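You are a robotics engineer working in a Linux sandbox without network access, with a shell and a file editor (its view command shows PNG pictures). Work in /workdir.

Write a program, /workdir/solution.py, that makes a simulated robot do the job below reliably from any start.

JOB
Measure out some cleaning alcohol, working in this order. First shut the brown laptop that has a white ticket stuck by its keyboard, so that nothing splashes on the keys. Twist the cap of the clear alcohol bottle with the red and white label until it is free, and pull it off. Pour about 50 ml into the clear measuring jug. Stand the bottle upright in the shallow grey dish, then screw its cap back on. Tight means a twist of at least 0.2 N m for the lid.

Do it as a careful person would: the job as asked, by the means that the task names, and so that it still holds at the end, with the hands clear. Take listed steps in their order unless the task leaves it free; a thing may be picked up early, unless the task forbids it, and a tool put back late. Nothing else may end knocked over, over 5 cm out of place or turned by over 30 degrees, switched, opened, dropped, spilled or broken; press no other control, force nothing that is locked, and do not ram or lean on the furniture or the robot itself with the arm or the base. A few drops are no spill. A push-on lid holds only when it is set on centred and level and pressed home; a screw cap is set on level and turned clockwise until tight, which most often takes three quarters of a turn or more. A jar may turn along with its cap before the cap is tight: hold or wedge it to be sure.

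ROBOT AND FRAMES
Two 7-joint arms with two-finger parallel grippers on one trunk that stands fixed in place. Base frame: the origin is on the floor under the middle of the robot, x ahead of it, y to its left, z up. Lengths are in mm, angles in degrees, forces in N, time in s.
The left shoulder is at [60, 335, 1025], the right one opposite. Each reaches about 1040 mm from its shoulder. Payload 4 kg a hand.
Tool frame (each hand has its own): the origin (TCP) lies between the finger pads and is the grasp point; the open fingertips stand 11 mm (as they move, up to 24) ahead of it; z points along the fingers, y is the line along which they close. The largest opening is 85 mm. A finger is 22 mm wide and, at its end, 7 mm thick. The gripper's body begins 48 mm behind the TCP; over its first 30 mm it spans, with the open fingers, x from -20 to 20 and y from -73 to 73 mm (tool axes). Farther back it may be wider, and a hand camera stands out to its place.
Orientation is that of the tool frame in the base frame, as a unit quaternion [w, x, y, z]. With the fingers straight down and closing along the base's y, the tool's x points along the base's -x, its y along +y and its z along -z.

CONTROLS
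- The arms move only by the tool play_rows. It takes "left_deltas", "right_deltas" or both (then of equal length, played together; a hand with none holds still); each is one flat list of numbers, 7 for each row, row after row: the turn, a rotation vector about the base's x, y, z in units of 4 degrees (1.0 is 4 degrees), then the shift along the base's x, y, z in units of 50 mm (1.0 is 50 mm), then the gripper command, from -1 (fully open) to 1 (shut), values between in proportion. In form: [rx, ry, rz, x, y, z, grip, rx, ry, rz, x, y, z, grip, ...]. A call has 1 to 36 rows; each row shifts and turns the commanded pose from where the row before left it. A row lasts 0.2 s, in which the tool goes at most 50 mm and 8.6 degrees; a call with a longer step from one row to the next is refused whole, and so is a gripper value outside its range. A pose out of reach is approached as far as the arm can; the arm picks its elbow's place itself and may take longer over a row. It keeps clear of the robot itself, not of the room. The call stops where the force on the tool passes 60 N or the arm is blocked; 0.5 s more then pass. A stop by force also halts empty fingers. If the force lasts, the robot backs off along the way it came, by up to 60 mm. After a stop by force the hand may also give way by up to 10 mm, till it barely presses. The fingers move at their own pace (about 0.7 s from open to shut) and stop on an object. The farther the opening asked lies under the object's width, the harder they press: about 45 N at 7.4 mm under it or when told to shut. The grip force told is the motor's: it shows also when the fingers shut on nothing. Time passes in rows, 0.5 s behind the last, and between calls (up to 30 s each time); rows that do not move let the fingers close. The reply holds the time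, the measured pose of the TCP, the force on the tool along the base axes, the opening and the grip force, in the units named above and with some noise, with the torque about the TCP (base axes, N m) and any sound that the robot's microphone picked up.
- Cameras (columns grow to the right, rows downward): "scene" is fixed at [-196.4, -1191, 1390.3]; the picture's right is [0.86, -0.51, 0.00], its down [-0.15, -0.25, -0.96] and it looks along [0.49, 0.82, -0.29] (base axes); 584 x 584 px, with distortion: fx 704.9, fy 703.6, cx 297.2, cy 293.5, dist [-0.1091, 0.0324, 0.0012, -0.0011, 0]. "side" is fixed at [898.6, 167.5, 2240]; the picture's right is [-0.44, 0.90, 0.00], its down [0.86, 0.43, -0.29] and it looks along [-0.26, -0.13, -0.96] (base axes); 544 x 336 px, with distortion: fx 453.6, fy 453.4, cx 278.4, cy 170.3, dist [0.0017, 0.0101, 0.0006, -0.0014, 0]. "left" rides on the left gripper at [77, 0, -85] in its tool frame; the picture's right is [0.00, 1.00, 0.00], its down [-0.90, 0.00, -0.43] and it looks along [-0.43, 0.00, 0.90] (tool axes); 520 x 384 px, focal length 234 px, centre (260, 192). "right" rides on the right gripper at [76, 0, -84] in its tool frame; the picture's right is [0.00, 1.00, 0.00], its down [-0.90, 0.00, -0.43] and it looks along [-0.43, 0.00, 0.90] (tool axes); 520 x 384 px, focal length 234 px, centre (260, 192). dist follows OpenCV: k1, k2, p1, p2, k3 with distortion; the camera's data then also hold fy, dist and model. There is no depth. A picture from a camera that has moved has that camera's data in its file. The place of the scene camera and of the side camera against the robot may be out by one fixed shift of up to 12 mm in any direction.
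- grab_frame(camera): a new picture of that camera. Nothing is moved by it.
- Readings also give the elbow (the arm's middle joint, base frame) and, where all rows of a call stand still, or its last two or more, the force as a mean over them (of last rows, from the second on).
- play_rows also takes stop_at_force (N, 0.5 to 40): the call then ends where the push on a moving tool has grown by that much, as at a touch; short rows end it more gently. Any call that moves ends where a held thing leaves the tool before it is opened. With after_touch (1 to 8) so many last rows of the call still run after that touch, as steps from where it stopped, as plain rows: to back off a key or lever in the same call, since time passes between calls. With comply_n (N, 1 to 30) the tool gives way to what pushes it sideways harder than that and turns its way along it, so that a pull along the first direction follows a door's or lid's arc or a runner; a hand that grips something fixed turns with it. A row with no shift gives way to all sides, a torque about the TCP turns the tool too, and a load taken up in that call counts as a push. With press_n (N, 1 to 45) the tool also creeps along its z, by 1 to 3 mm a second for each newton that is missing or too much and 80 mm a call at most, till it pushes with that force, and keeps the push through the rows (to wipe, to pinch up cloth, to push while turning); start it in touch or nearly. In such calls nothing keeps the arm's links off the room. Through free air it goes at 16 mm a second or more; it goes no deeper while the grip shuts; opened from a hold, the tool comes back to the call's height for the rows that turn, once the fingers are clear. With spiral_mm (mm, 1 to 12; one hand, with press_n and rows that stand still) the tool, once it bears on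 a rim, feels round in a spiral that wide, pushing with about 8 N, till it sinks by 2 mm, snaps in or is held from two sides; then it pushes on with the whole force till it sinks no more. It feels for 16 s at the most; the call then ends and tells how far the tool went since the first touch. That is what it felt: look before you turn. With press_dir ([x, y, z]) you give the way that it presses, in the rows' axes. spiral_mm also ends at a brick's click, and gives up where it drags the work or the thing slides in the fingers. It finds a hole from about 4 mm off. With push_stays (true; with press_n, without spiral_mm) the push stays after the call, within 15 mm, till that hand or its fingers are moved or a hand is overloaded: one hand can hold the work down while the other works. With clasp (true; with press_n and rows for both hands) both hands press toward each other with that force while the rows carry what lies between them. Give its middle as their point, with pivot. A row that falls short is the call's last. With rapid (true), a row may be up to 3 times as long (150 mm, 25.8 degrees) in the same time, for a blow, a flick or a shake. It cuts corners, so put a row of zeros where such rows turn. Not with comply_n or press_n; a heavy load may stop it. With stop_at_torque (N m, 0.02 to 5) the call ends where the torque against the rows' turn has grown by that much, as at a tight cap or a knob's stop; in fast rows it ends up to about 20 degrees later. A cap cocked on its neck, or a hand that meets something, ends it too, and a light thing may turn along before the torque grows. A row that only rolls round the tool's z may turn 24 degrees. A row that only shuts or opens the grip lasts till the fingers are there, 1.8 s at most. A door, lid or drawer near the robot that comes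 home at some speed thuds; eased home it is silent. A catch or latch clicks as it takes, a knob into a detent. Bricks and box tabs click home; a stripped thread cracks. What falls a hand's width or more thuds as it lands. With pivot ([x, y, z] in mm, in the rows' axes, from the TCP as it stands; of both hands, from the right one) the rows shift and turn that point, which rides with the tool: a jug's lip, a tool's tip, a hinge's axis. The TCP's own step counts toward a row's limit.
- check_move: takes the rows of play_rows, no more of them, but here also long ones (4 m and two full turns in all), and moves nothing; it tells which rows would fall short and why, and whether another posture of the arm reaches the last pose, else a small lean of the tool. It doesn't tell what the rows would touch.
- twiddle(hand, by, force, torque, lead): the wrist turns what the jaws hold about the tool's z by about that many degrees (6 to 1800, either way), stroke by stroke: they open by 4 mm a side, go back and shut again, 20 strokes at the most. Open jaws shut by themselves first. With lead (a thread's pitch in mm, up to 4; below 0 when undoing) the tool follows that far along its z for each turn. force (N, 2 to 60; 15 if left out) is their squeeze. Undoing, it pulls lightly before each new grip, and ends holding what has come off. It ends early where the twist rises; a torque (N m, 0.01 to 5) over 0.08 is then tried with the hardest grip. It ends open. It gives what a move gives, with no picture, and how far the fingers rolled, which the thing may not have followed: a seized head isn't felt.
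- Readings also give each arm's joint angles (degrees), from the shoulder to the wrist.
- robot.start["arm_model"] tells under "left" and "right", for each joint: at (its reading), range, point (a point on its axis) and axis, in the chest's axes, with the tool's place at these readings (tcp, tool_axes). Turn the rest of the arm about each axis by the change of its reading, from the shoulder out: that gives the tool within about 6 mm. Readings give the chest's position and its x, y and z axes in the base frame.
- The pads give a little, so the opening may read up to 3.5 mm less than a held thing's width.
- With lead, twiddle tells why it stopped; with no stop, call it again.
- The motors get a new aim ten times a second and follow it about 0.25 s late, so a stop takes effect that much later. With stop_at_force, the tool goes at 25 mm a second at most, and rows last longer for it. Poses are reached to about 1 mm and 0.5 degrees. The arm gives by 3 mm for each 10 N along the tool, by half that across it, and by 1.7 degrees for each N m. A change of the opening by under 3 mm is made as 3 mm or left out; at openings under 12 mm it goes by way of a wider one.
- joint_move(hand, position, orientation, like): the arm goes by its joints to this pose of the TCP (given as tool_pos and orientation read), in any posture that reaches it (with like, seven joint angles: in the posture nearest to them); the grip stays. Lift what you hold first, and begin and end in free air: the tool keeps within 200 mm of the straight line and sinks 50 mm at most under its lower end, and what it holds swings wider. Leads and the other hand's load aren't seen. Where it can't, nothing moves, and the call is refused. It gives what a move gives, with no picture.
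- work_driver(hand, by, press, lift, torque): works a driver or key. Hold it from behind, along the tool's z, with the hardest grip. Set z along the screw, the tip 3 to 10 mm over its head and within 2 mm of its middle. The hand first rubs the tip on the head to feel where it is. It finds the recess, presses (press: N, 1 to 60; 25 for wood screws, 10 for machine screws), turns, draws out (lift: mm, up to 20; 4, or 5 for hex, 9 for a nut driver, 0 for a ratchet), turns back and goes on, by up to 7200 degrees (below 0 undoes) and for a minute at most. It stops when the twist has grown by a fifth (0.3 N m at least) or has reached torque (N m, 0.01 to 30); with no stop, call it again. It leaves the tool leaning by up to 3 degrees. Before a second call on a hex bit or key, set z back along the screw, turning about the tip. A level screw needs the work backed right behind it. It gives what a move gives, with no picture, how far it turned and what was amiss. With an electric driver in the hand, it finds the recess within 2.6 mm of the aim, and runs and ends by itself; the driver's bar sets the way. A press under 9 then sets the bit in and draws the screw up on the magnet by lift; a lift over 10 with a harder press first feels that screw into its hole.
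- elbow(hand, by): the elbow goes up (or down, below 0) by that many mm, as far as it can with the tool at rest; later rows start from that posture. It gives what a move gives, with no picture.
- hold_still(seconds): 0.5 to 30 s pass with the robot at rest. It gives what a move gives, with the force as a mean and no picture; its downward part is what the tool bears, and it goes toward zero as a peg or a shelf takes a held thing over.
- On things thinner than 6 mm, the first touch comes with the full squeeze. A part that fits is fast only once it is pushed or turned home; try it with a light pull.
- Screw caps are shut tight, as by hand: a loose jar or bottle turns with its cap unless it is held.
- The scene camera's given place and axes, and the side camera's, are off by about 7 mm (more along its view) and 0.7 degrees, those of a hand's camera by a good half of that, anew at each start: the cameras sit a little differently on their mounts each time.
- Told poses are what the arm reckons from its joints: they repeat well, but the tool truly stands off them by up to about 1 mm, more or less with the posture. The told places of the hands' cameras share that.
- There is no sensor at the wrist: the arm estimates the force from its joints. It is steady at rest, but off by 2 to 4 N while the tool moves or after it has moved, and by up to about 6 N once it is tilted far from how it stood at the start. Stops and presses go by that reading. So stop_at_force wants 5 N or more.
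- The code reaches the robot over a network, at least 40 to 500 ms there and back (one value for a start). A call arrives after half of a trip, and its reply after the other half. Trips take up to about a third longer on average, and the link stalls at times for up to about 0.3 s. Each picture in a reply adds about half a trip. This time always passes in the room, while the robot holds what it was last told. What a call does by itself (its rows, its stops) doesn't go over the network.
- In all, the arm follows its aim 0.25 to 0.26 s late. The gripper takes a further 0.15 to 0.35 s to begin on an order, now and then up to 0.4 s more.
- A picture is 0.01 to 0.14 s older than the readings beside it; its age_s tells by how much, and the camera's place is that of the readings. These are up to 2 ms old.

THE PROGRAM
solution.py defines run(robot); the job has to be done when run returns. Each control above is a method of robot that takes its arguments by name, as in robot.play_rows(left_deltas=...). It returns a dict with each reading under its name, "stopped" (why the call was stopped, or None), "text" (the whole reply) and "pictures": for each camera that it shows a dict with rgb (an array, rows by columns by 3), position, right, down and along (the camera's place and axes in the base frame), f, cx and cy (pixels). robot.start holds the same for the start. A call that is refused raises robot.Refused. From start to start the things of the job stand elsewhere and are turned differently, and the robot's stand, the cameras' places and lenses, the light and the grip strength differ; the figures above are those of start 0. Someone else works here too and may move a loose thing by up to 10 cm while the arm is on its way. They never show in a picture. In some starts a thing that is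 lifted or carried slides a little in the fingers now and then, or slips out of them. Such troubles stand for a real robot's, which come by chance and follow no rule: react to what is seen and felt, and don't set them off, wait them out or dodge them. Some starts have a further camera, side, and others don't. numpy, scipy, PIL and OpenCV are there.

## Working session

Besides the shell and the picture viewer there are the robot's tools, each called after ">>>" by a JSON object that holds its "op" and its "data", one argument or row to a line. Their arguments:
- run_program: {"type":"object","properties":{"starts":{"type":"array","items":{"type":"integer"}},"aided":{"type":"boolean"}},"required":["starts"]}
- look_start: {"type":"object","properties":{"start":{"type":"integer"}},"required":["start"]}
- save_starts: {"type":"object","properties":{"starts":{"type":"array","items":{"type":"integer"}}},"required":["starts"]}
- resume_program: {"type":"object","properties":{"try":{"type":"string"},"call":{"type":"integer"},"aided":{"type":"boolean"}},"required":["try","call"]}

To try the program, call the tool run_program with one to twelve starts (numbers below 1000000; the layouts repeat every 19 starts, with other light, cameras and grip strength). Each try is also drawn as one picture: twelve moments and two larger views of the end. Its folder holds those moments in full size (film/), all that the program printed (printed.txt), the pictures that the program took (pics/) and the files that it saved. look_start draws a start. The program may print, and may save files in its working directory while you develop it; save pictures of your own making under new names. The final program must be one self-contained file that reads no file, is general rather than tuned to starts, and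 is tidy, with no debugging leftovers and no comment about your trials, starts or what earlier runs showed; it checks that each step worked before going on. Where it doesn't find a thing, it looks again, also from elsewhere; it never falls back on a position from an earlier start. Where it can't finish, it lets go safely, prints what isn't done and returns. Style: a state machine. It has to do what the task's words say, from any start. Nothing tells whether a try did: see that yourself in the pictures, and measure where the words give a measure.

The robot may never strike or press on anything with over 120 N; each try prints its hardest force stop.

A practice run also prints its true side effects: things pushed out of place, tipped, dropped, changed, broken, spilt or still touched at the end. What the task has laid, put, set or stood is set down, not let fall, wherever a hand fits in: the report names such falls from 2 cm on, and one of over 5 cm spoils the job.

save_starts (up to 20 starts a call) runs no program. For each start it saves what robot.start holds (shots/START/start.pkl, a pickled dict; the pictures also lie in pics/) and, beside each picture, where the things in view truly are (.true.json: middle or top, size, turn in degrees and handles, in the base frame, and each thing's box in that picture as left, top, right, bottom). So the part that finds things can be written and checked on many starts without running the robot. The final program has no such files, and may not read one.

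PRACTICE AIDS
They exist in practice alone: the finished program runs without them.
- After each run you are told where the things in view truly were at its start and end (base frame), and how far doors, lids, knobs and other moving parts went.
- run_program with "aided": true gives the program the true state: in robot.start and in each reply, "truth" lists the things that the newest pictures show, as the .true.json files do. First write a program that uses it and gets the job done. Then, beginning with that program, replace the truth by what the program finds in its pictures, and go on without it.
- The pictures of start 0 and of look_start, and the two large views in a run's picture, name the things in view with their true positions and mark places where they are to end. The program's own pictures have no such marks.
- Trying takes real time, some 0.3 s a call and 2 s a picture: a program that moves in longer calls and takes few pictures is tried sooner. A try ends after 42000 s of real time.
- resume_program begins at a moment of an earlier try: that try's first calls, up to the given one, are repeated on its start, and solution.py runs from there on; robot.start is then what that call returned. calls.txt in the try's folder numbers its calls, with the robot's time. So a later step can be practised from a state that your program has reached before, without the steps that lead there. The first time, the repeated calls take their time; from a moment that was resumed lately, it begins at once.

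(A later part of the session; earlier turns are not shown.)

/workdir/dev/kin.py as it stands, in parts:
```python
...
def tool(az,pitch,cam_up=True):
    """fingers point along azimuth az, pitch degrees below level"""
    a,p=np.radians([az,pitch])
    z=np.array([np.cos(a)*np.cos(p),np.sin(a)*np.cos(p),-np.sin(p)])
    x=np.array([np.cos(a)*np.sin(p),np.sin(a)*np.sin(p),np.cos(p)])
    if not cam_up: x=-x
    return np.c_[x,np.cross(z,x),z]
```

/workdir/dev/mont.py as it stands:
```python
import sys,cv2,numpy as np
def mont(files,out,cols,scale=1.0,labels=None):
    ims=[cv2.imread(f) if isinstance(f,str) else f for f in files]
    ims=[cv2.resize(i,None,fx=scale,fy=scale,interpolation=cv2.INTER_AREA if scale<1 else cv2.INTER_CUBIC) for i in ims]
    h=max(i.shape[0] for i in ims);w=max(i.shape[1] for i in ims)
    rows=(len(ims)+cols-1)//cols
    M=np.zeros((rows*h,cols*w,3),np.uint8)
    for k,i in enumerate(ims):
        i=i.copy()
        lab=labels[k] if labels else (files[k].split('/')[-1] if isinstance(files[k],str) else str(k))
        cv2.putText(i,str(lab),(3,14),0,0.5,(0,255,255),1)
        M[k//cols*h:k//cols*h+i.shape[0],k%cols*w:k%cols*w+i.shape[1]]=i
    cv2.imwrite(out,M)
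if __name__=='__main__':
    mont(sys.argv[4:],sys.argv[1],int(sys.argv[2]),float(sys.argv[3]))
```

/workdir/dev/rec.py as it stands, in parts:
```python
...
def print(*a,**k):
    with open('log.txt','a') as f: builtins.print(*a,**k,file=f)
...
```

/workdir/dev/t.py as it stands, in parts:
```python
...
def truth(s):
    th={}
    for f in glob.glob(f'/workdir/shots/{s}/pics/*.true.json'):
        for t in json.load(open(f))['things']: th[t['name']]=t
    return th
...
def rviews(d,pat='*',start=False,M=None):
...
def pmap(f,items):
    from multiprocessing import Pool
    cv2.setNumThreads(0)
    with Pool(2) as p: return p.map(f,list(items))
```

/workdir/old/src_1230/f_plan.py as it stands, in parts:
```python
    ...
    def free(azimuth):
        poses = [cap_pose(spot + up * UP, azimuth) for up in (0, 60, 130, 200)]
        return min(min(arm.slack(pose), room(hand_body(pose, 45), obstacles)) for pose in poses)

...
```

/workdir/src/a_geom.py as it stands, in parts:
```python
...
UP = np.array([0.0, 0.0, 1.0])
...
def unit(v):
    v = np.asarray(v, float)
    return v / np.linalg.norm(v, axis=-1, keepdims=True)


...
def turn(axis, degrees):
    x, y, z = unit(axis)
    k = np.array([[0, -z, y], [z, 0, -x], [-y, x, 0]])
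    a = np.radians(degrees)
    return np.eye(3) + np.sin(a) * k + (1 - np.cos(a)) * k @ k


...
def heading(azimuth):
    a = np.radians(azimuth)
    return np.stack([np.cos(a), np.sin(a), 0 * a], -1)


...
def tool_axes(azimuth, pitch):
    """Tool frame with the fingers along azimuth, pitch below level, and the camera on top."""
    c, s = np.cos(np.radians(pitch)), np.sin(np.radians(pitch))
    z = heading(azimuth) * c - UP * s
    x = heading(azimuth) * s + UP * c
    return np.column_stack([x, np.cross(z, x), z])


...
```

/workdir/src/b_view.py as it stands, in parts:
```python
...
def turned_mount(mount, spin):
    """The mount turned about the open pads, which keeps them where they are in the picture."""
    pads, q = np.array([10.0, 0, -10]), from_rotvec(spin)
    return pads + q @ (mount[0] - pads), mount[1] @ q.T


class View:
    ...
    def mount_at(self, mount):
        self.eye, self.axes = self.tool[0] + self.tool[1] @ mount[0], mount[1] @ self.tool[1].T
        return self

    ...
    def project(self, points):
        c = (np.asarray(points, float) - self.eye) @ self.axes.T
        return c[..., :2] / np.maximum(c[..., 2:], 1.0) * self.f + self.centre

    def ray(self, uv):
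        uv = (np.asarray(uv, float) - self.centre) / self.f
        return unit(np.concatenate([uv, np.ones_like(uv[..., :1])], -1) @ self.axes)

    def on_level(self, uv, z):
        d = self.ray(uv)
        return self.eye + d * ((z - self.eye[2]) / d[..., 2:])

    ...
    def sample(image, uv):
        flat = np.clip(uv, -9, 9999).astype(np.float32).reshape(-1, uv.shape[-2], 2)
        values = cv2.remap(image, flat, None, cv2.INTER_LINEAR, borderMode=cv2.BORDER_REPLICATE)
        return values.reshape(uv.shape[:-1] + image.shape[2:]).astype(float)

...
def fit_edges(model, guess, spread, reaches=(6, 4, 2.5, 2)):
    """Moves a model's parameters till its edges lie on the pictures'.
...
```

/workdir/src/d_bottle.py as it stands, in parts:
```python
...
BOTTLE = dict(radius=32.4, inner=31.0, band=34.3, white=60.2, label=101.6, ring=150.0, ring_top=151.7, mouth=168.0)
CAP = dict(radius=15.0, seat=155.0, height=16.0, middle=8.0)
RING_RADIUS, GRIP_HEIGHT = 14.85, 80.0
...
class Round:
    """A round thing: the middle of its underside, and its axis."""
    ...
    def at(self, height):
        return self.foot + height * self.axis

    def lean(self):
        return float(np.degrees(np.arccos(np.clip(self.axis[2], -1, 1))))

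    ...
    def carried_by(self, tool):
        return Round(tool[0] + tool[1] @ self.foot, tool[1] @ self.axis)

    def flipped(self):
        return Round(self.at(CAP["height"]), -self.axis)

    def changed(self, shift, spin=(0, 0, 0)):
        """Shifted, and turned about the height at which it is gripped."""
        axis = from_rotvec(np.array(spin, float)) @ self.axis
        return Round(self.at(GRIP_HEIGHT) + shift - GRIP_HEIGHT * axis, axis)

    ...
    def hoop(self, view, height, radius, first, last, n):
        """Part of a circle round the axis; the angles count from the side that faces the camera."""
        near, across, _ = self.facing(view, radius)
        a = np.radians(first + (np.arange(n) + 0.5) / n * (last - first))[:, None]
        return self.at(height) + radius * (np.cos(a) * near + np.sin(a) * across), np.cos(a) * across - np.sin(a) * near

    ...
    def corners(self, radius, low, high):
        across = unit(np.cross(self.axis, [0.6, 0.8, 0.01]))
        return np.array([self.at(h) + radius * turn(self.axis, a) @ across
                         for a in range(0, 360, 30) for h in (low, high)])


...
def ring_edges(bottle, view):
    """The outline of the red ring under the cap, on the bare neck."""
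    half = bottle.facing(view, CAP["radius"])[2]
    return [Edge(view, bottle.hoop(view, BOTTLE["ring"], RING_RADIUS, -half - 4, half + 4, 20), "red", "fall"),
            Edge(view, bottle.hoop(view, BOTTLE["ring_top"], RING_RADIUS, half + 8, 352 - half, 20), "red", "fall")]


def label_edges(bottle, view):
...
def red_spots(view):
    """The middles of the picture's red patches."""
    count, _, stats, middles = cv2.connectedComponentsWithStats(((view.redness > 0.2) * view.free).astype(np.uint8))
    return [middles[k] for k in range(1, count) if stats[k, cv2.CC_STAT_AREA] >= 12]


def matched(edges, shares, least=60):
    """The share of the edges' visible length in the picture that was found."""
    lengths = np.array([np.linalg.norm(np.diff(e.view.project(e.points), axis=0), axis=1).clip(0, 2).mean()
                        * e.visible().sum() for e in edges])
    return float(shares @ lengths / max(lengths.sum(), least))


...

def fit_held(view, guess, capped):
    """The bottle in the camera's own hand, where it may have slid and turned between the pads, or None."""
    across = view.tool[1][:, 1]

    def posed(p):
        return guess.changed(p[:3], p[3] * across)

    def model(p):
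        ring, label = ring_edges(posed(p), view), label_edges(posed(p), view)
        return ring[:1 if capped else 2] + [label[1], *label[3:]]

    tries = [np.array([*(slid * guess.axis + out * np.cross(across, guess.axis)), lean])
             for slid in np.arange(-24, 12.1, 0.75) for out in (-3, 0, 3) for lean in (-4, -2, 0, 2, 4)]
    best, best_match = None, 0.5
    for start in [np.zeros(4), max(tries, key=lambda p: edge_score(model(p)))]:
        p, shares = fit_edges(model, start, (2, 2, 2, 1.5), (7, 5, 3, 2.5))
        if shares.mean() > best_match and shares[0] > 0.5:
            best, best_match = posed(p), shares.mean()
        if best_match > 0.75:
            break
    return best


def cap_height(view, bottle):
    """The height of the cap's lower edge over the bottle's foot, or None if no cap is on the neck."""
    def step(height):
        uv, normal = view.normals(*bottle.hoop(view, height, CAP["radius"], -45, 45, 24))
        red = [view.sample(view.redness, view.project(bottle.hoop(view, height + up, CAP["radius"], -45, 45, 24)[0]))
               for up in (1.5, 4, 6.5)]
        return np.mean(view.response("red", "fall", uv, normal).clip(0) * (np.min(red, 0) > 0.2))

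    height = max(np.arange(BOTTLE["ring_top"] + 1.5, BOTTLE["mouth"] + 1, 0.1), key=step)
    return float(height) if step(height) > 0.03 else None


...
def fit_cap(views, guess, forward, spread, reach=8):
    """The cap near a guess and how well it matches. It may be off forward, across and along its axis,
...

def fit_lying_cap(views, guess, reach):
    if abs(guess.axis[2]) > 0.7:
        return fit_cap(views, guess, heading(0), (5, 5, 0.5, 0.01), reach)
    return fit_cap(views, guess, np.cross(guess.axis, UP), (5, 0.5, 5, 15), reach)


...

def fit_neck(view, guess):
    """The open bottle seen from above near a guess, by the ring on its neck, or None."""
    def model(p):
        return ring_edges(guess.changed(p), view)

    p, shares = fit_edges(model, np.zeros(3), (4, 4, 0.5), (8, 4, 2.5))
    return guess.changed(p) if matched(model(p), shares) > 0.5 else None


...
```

```bash
cd /workdir; for d in runs/017* runs/020* runs/022*; do echo $(basename $d) $(sed -n '/> go_to_jug/,$p' $d/log.txt | grep 'find_shape' | sed -E 's/.*find_shape ([a-z]+).*err/\1/' | head -3 | tr '\n' ' ') '|' $(sed -n '/> stand_bottle/,$p' $d/log.txt | grep fit_standing | head -1 | sed -E 's/.*R\[/[/'); done
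```

```text
017_start141 |
017_start143 jug [-0.9 -0.7] jug [-0.6 1.2] jug [-0.6 -0.2] | [ 848.2 -122.5 765.2] lean 0.0 err [-0.8 -0.5 1.2]
017_start145 jug [-2.8 -1.6] dish [-4.1 -2.1] | [ 695.8 -221. 764. ] lean 0.0 err [-1.2 -1. 0. ]
017_start150 jug [ 0.5 -1.2] jug [ 0.8 -0.1] jug [ 0.8 -0.8] | [ 800.3 -172.4 763.7] lean 0.0 err [ 0.3 -0.4 -0.3]
020_start146 jug [-0.4 -0.7] dish [-2.1 -0.4] | [ 846.9 -171.1 764.4] lean 0.0 err [-0.1 -0.1 0.4]
020_start148 |
020_start153 jug [1.5 2. ] dish [0.9 1.8] | [ 850.8 -218.7 763. ] lean 0.0 err [-1.2 -0.7 -1. ]
020_start160 jug [-0.3 1.5] dish [0.1 1.8] | [750.4 -18.7 764.1] lean 0.0 err [-1.6 -0.7 0.1]
022_start158 jug [-3.3 -4.3] dish [-2.5 -5.3] | [797.4 -74.7 763. ] lean 0.0 err [-0.6 0.3 -1. ]
022_start159 jug [-0.5 1.6] dish [-1.7 1.9] | [ 799. -118.1 764.5] lean 0.0 err [-0. -0.1 0.5]
022_start161 jug [0.7 0.3] jug [0.4 0.1] jug [0.3 0.6] |
022_start165 jug [ 0.4 -0.4] dish [-1.4 -1.4] | [ 848.7 -170.8 764. ] lean 0.0 err [-0.3 -0.8 -0. ]
022_start166 jug [-5.3 0.6] dish [-4.1 -2.3] | [ 645.8 -222.4 763.6] lean 0.0 err [-0.2 0.6 -0.4]
022_start167 jug [-1.1 2.9] dish [-4.5 2.6] | [ 694.6 -217.8 763.9] lean 0.0 err [-0.4 -0.8 -0.1]
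022_start168 jug [0.7 1.1] dish [-0.5 0.2] | [699.9 -68.5 764. ] lean 0.0 err [ 238.9 -220.5 4. ]
022_start172 jug [0.8 2.4] dish [-0.6 1.4] | [ 850.1 -217.8 763.2] lean 0.0 err [ 0.1 1.2 -0.8]
```

```bash
cd /workdir; cat > /tmp/h1.py <<'E'
exec(open('/workdir/dev/t.py').read())
ims=[]
for d in sorted(glob.glob('runs/02[02]_*'))+sorted(glob.glob('runs/017_*')):
  for v in rviews(d,'*_[fs]e[at]*_cap_right')+rviews(d,'*put_cap*_right')[:1]:
    if 'set_cap' in v.name: continue
    t=v.truth['lid']; c=Round(np.array(t['centre'])-8*UP)
    if t['tilt'] not in(0,180): continue
    cap,m=fit_lying_cap([v],c,6)
    if m<.5: continue
    R=[v.sample(v.rgb[...,0],v.project(cap.hoop(v,16,r,0,360,24)[0])) for r in (3,6,9,11,12.3,13.3,14)]
    print(d[5:],v.name[:9],t['tilt'],'m %.2f'%m,'dist %d'%np.linalg.norm(v.eye-cap.foot),[int(r.mean()) for r in R],'ratio %.2f'%(np.mean(R[:3])/np.mean(R[4:6])))
    u=v.project(cap.at(12)).astype(int); ims.append(cv2.resize(np.clip(v.rgb,0,255).astype(np.uint8)[u[1]-30:u[1]+30,u[0]-30:u[0]+30,::-1],None,fx=2,fy=2))
mont(ims,'view/m.png',12,1)
E
python3 /tmp/h1.py
```

```text
020_start146 030_fetch 0 m 1.00 dist 202 [235, 235, 236, 236, 236, 225, 204] ratio 1.02
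020_start146 017_put_c 0 m 1.00 dist 198 [223, 224, 224, 225, 224, 215, 195] ratio 1.02
020_start153 030_fetch 0 m 1.00 dist 212 [196, 197, 199, 200, 201, 196, 179] ratio 1.00
020_start153 017_put_c 0 m 1.00 dist 209 [192, 193, 194, 195, 196, 190, 172] ratio 1.00
020_start160 030_fetch 0 m 1.00 dist 213 [197, 196, 196, 195, 196, 191, 171] ratio 1.01
020_start160 017_put_c 0 m 1.00 dist 209 [215, 214, 214, 214, 214, 207, 184] ratio 1.02
022_start158 028_fetch 0 m 1.00 dist 209 [200, 201, 202, 204, 204, 198, 178] ratio 1.00
022_start158 017_put_c 0 m 1.00 dist 207 [209, 208, 208, 208, 208, 202, 180] ratio 1.02
022_start159 028_fetch 0 m 1.00 dist 218 [235, 233, 233, 232, 232, 224, 199] ratio 1.02
022_start159 017_put_c 0 m 1.00 dist 215 [230, 229, 229, 229, 230, 224, 199] ratio 1.01
022_start161 017_put_c 0 m 1.00 dist 215 [193, 194, 194, 194, 194, 189, 173] ratio 1.01
022_start165 028_fetch 0 m 1.00 dist 204 [155, 156, 157, 158, 158, 153, 138] ratio 1.00
022_start165 017_put_c 0 m 1.00 dist 201 [161, 163, 164, 165, 166, 160, 144] ratio 1.00
022_start166 028_fetch 0 m 1.00 dist 216 [202, 203, 204, 204, 203, 193, 172] ratio 1.02
022_start166 017_put_c 0 m 1.00 dist 212 [207, 209, 213, 215, 216, 207, 185] ratio 0.99
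022_start167 027_fetch 180 m 1.00 dist 206 [90, 71, 63, 74, 104, 126, 128] ratio 0.65
022_start167 028_searc 180 m 1.00 dist 459 [122, 124, 134, 147, 152, 151, 147] ratio 0.84
022_start167 029_fetch 180 m 1.00 dist 199 [92, 77, 65, 77, 119, 154, 155] ratio 0.57
022_start167 031_fetch 180 m 1.00 dist 202 [102, 90, 72, 87, 141, 179, 179] ratio 0.55
022_start167 152_fetch 180 m 1.00 dist 201 [137, 121, 99, 111, 166, 205, 205] ratio 0.64
022_start167 030_put_c 180 m 1.00 dist 200 [140, 118, 100, 110, 152, 187, 187] ratio 0.71
022_start172 028_fetch 0 m 1.00 dist 220 [198, 197, 197, 197, 197, 190, 170] ratio 1.02
022_start172 017_put_c 0 m 1.00 dist 218 [192, 194, 196, 197, 198, 192, 174] ratio 0.99
017_start143 030_fetch 0 m 1.00 dist 217 [212, 215, 218, 220, 221, 213, 191] ratio 0.99
017_start143 017_put_c 0 m 1.00 dist 213 [169, 172, 175, 177, 178, 172, 154] ratio 0.98
017_start145 028_fetch 0 m 1.00 dist 213 [209, 209, 209, 209, 210, 204, 182] ratio 1.01
017_start145 029_searc 0 m 1.00 dist 454 [229, 229, 228, 223, 211, 194, 177] ratio 1.13
017_start145 030_fetch 0 m 1.00 dist 213 [208, 208, 209, 209, 209, 203, 181] ratio 1.01
017_start145 017_put_c 0 m 1.00 dist 209 [177, 178, 179, 180, 179, 173, 155] ratio 1.01
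017_start150 030_fetch 0 m 1.00 dist 214 [185, 186, 187, 188, 189, 184, 167] ratio 1.00
017_start150 017_put_c 0 m 1.00 dist 212 [200, 201, 204, 206, 207, 202, 184] ratio 0.99
```

View /workdir/view/m.png

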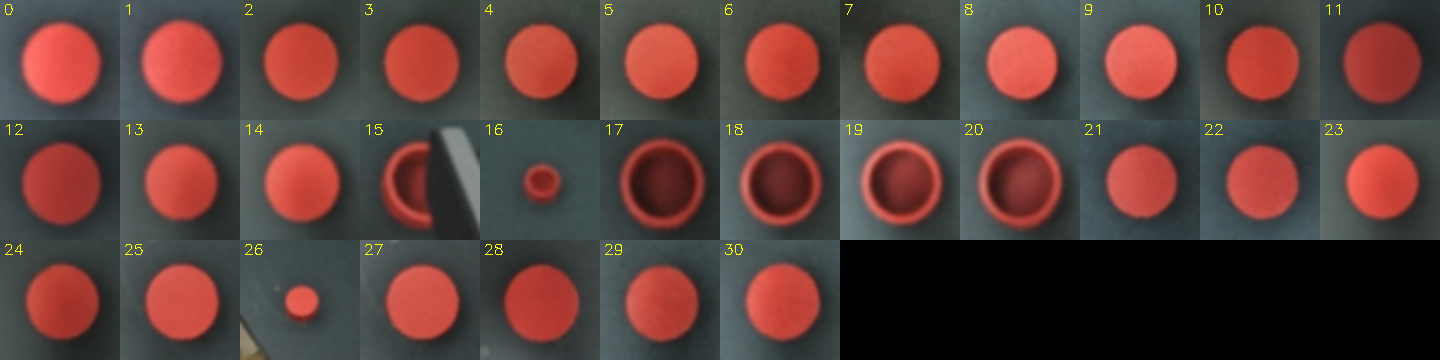

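```bash
cd /workdir; python3 - <<'E'
def sub(f,a,b):
    s=open(f).read(); assert s.count(a)==1,(f,a,s.count(a)); open(f,'w').write(s.replace(a,b))
def block(f,start,end,new):
    s=open(f).read(); i=s.index(start); j=s.index(end,i+1) if end else len(s); open(f,'w').write(s[:i]+new+s[j:])
f='src/d_bottle.py'
block(f,'def fit_held(','def cap_height(','''def fit_mount(view, bottle, mount):
    """The camera's true mount, from the ring of an open bottle whose place is known."""
    def model(p):
        return ring_edges(bottle.changed(p[3:]), view.mount_at(turned_mount(mount, p[:3])))

    p, shares = fit_edges(model, np.zeros(6), (0.4, 0.4, 0.4, 0.7, 0.7, 0.7), (5, 3, 2))
    return turned_mount(mount, p[:3]) if matched(model(p), shares) > 0.7 else mount


def fit_held(view, guess, capped):
    """The bottle in the camera's own hand, where it may have slid and turned between the pads, or None."""
    tcp, across = view.tool[0], view.tool[1][:, 1]

    def edges(bottle):
        ring, label = ring_edges(bottle, view), label_edges(bottle, view)
        return ring[:1 if capped else 2] + [label[1], *label[3:]]

    def fitted(start):
        p, shares = fit_edges(lambda p: edges(start.changed(p[:3], p[3] * across)), np.zeros(4), (2, 2, 2, 1.5),
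                              (7, 5, 3, 2.5))
        bottle = start.changed(p[:3], p[3] * across)
        return bottle, matched(edges(bottle), shares) * (shares[0] > 0.6)

    def ring_colour(bottle):
        ring = bottle.hoop(view, BOTTLE["ring"] + 1, RING_RADIUS - 0.5, 0, 360, 36)[0]
        return np.mean(view.sample(view.redness, view.project(ring)).clip(0, 0.3))

    fits = [fitted(guess)]
    if fits[0][1] < 0.8:
        axes = [turn(across, lean) @ guess.axis for lean in np.arange(-18, 18.1, 1.5)]
        for out in (-6, -2, 2, 6):
            fits.append(fitted(max((Round(tcp + out * np.cross(across, axis) - grip * axis, axis)
                                    for axis in axes for grip in np.arange(70, 135, 1.5)), key=ring_colour)))
    bottle, match = max(fits, key=lambda fit: fit[1])
    return bottle if match > 0.5 else None


''')
block(f,'def fit_lying_cap(','def fit_neck(','''def cap_overlap(view, cap):
    """The share of the cap's outline, and of the red round it, that both have in common."""
    hull = cv2.convexHull(np.round(view.project(cap.corners(CAP["radius"], 0, CAP["height"])) * 16).astype(np.int32))
    inside = cv2.fillConvexPoly(np.zeros(view.free.shape, np.uint8), hull, 1, shift=4)
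    red = (view.redness > 0.2) * cv2.dilate(inside, np.ones((15, 15), np.uint8))
    return np.sum((inside & red) * view.free) / max(np.sum((inside | red) * view.free), 0.5 * inside.sum(), 1)


def right_way_round(view, cap):
    """The cap, flipped if the end that the camera sees does not agree with it: the open end is dark inside."""
    towards = unit(view.eye - cap.at(CAP["middle"])) @ cap.axis
    inner, rim = (np.median([view.sample(view.rgb[..., 0], view.project(
        cap.hoop(view, CAP["height"] * (towards > 0), r, 0, 360, 24)[0])) for r in radii]) for radii in ((3, 6, 9), (12, 13)))
    return cap.flipped() if abs(towards) > 0.4 and (inner < 0.9 * rim) == (towards > 0) else cap


def find_cap(view, surfaces, last):
    """Finds the cap lying any way up, or gives None. surfaces tells for a pixel the height of what lies there."""
    fits = []
    for spot in red_spots(view):
        if view.ray(spot)[2] < -0.3:
            z = surfaces(spot)
            for axis in [UP] + [heading(a) for a in range(0, 180, 20)]:
                guess = Round(view.on_level(spot, z + (CAP["radius"] if axis[2] == 0 else CAP["middle"])), axis)
                fits.append(Round(guess.at(-CAP["middle"]), axis))
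    best, best_overlap = None, 0.65
    for guess in sorted(fits, key=lambda cap: -cap_overlap(view, cap))[:6]:
        if guess.axis[2]:
            cap, match = fit_cap([view], guess, heading(0), (5, 5, 0.5, 0.01), 6)
        else:
            cap, match = fit_cap([view], guess, np.cross(guess.axis, UP), (5, 0.5, 5, 15), 6)
        if match > 0.6 and cap_overlap(view, cap) > best_overlap:
            best, best_overlap = cap, cap_overlap(view, cap)
    return best and right_way_round(view, best if best.axis @ last.axis >= 0 else best.flipped())


''')
E
cat > /tmp/f1.py <<'E'
exec(open('/workdir/dev/t.py').read())
HELD=Round(tool_axes(0,12).T@(-80*UP)+[0,0,0],tool_axes(0,12).T@UP)
_m=matched
def one(d):
    out=[]
    for v in rviews(d,'*_left'):
        if not 55<v.opening<62: continue
        t=v.truth['alcohol bottle']; capped=any(k in v.name for k in('take_b','uncap','tighten','set_cap'))
        M=[]
        def mm(*a): M.append(_m(*a)); return M[-1]
        globals()['matched']=mm
        t0=time.time(); b=fit_held(v,HELD.carried_by(v.tool),capped)
        if len(M)>1 or b is None or np.abs(b.at(84)-t['centre']).max()>2.5: out.append('%s %s %s %s t%.1f'%(d[5:],v.name,np.round(M,2),b and (b.at(84)-t['centre']).round(1),time.time()-t0)+(' lean %.0f/%d'%(b.lean(),t['tilt']) if b else ''))
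        else: out.append(M[0])
        if len(out)>16: break
    return out
R=sum(pmap(one,sorted(glob.glob('runs/02[02]_*'))),[])
for r in R:
    if isinstance(r,str): print(r)
print(len(R),np.percentile([r for r in R if not isinstance(r,str)],[0,10,50]))
E
python3 /tmp/f1.py
```

```text
020_start153 019_go_to_jug_left [0.88] [-1.7 -2.6 -0.8] t0.1 lean 0/1
020_start153 023_measure_left [0.3  0.69 0.93 0.93 0.59] [-0.5 -2.  -1.5] t1.0 lean 3/4
020_start153 024_go_to_dish_left [0.32 0.47 0.52 0.89 0.86] [-1.  -2.3 -0.6] t1.0 lean 0/0
020_start153 026_stand_bottle_left [0.24 0.48 0.52 0.84 0.48] [-1.8 -2.4 -1.4] t1.0 lean 0/1
020_start153 028_stand_bottle_left [0.28 0.47 0.49 0.89 0.68] [-1.1 -2.8 -0.9] t1.0 lean 0/1
020_start160 021_measure_left [0.22 0.87 0.9  0.9  0.91] [-0.7 -1.9 -1.4] t1.0 lean 3/4
020_start160 023_measure_left [0.31 0.56 0.71 0.95 0.95] [-0.5 -1.8 -2. ] t1.0 lean 3/3
020_start160 024_go_to_dish_left [0.26 0.24 0.51 0.9  0.88] [-0.8 -2.3 -0.7] t1.0 lean 1/1
020_start160 026_stand_bottle_left [0.25 0.31 0.44 0.87 0.9 ] [-0.6 -1.1 -0.9] t1.0 lean 0/0
020_start160 028_stand_bottle_left [0.18 0.45 0.37 0.77 0.94] [-0.7 -2.2 -1.1] t1.0 lean 2/2
020_start160 039_tighten_left [0.88] [-0.6 -2.7 -0.7] t0.1 lean 1/0
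020_start160 040_tighten_left [0.86] [-0.6 -2.5 -0.8] t0.1 lean 1/0
022_start158 019_go_to_jug_left [0.86] [ 1.3 -0.3 -2.6] t0.1 lean 1/1
022_start158 021_measure_left [0.86] [ 1.3 -0.2 -2.6] t0.1 lean 0/1
022_start158 033_set_cap_left [0.79 0.17 0.3  0.32 0.29] [-0.2 -0.5 -1.5] t1.0 lean 1/0
022_start161 019_go_to_jug_left [0.11 0.42 0.46 0.91 0.91] [ 1.9 -0.4 -0.9] t0.9 lean 9/9
022_start161 021_go_to_jug_left [0.09 0.44 0.91 0.91 0.92] [ 1.4 -0.1 -1.6] t0.9 lean 9/9
022_start161 023_go_to_jug_left [0.09 0.42 0.46 0.94 0.94] [ 1.8 -0.3 -1.2] t1.0 lean 8/8
022_start161 025_go_to_jug_left [0.07 0.38 0.47 0.92 0.91] [ 1.7 -0.7 -1. ] t0.9 lean 9/9
022_start161 027_go_to_jug_left [0.09 0.41 0.46 0.92 0.92] [ 1.9  0.3 -0.5] t0.9 lean 9/8
022_start161 029_go_to_jug_left [0.11 0.41 0.44 0.91 0.91] [ 1.1 -0.3 -1.4] t1.0 lean 9/8
022_start161 031_go_to_jug_left [0.07 0.43 0.49 0.91 0.91] [ 1.7  0.3 -1.4] t0.9 lean 9/9
022_start161 033_go_to_jug_left [0.11 0.44 0.48 0.94 0.94] [ 1.3 -0.6 -1.3] t1.0 lean 8/8
022_start161 035_go_to_jug_left [0.12 0.4  0.45 0.92 0.92] [ 1.8 -0.2 -1.4] t0.9 lean 9/9
022_start161 037_go_to_jug_left [0.1  0.4  0.45 0.94 0.92] [ 1.7 -0.6 -1.5] t1.0 lean 9/8
022_start166 021_measure_left [0.77 0.37 0.41 0.45 0.5 ] [-0.1  0.6 -0.6] t1.0 lean 0/1
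022_start166 024_stand_bottle_left [0.44 0.42 0.93 0.47 0.89] [-0.2 -1.3 -0.4] t1.0 lean 3/3
022_start166 026_stand_bottle_left [0.29 0.48 0.48 0.44 0.96] [-0.1 -0.5 -0.7] t1.0 lean 0/1
022_start168 018_go_to_jug_left [0.23 0.9  0.9  0.9  0.89] [ 181.1 -324.9  148.5] t1.0 lean 3/0
022_start168 020_measure_left [0.28 0.9  0.89 0.97 0.97] [ 176.  -329.1  155.9] t0.9 lean 1/0
022_start168 021_go_to_dish_left [0.27 0.54 0.94 0.97 0.98] [ 194.3 -100.    54.5] t1.0 lean 0/0
022_start168 023_stand_bottle_left [0.34 0.92 0.94 0.94 0.94] [ 238.8 -222.8   54.7] t0.9 lean 0/0
022_start168 025_stand_bottle_left [0.3  0.44 0.92 0.94 0.95] [ 239.  -220.4    3.3] t1.0 lean 1/0
022_start168 033_take_bottle_left [0.94] [ 239.2 -220.2    3.6] t0.1 lean 0/0
022_start172 019_go_to_jug_left [0.17 0.65 0.79 0.98 0.98] [ 1.   0.1 -2.4] t0.9 lean 4/4
022_start172 021_measure_left [0.15 0.67 0.98 0.98 0.98] [ 1.6  0.6 -1.6] t0.9 lean 0/0
022_start172 022_go_to_dish_left [0.27 0.52 0.97 0.91 0.96] [ 2.9 -1.7 -2.5] t0.9 lean 2/0
022_start172 024_stand_bottle_left [0.23 0.54 0.97 1.   0.98] [ 0.4  0.9 -1.5] t0.9 lean 0/0
022_start172 026_stand_bottle_left [0.18 0.54 0.97 0.96 0.98] [-0.1  0.8 -1.4] t0.9 lean 0/0
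022_start172 035_tighten_left [0.79 0.17 0.28 0.41 0.29] [ 0.3  1.1 -1.1] t1.0 lean 1/0
177 [0.8  0.83 0.89]
```

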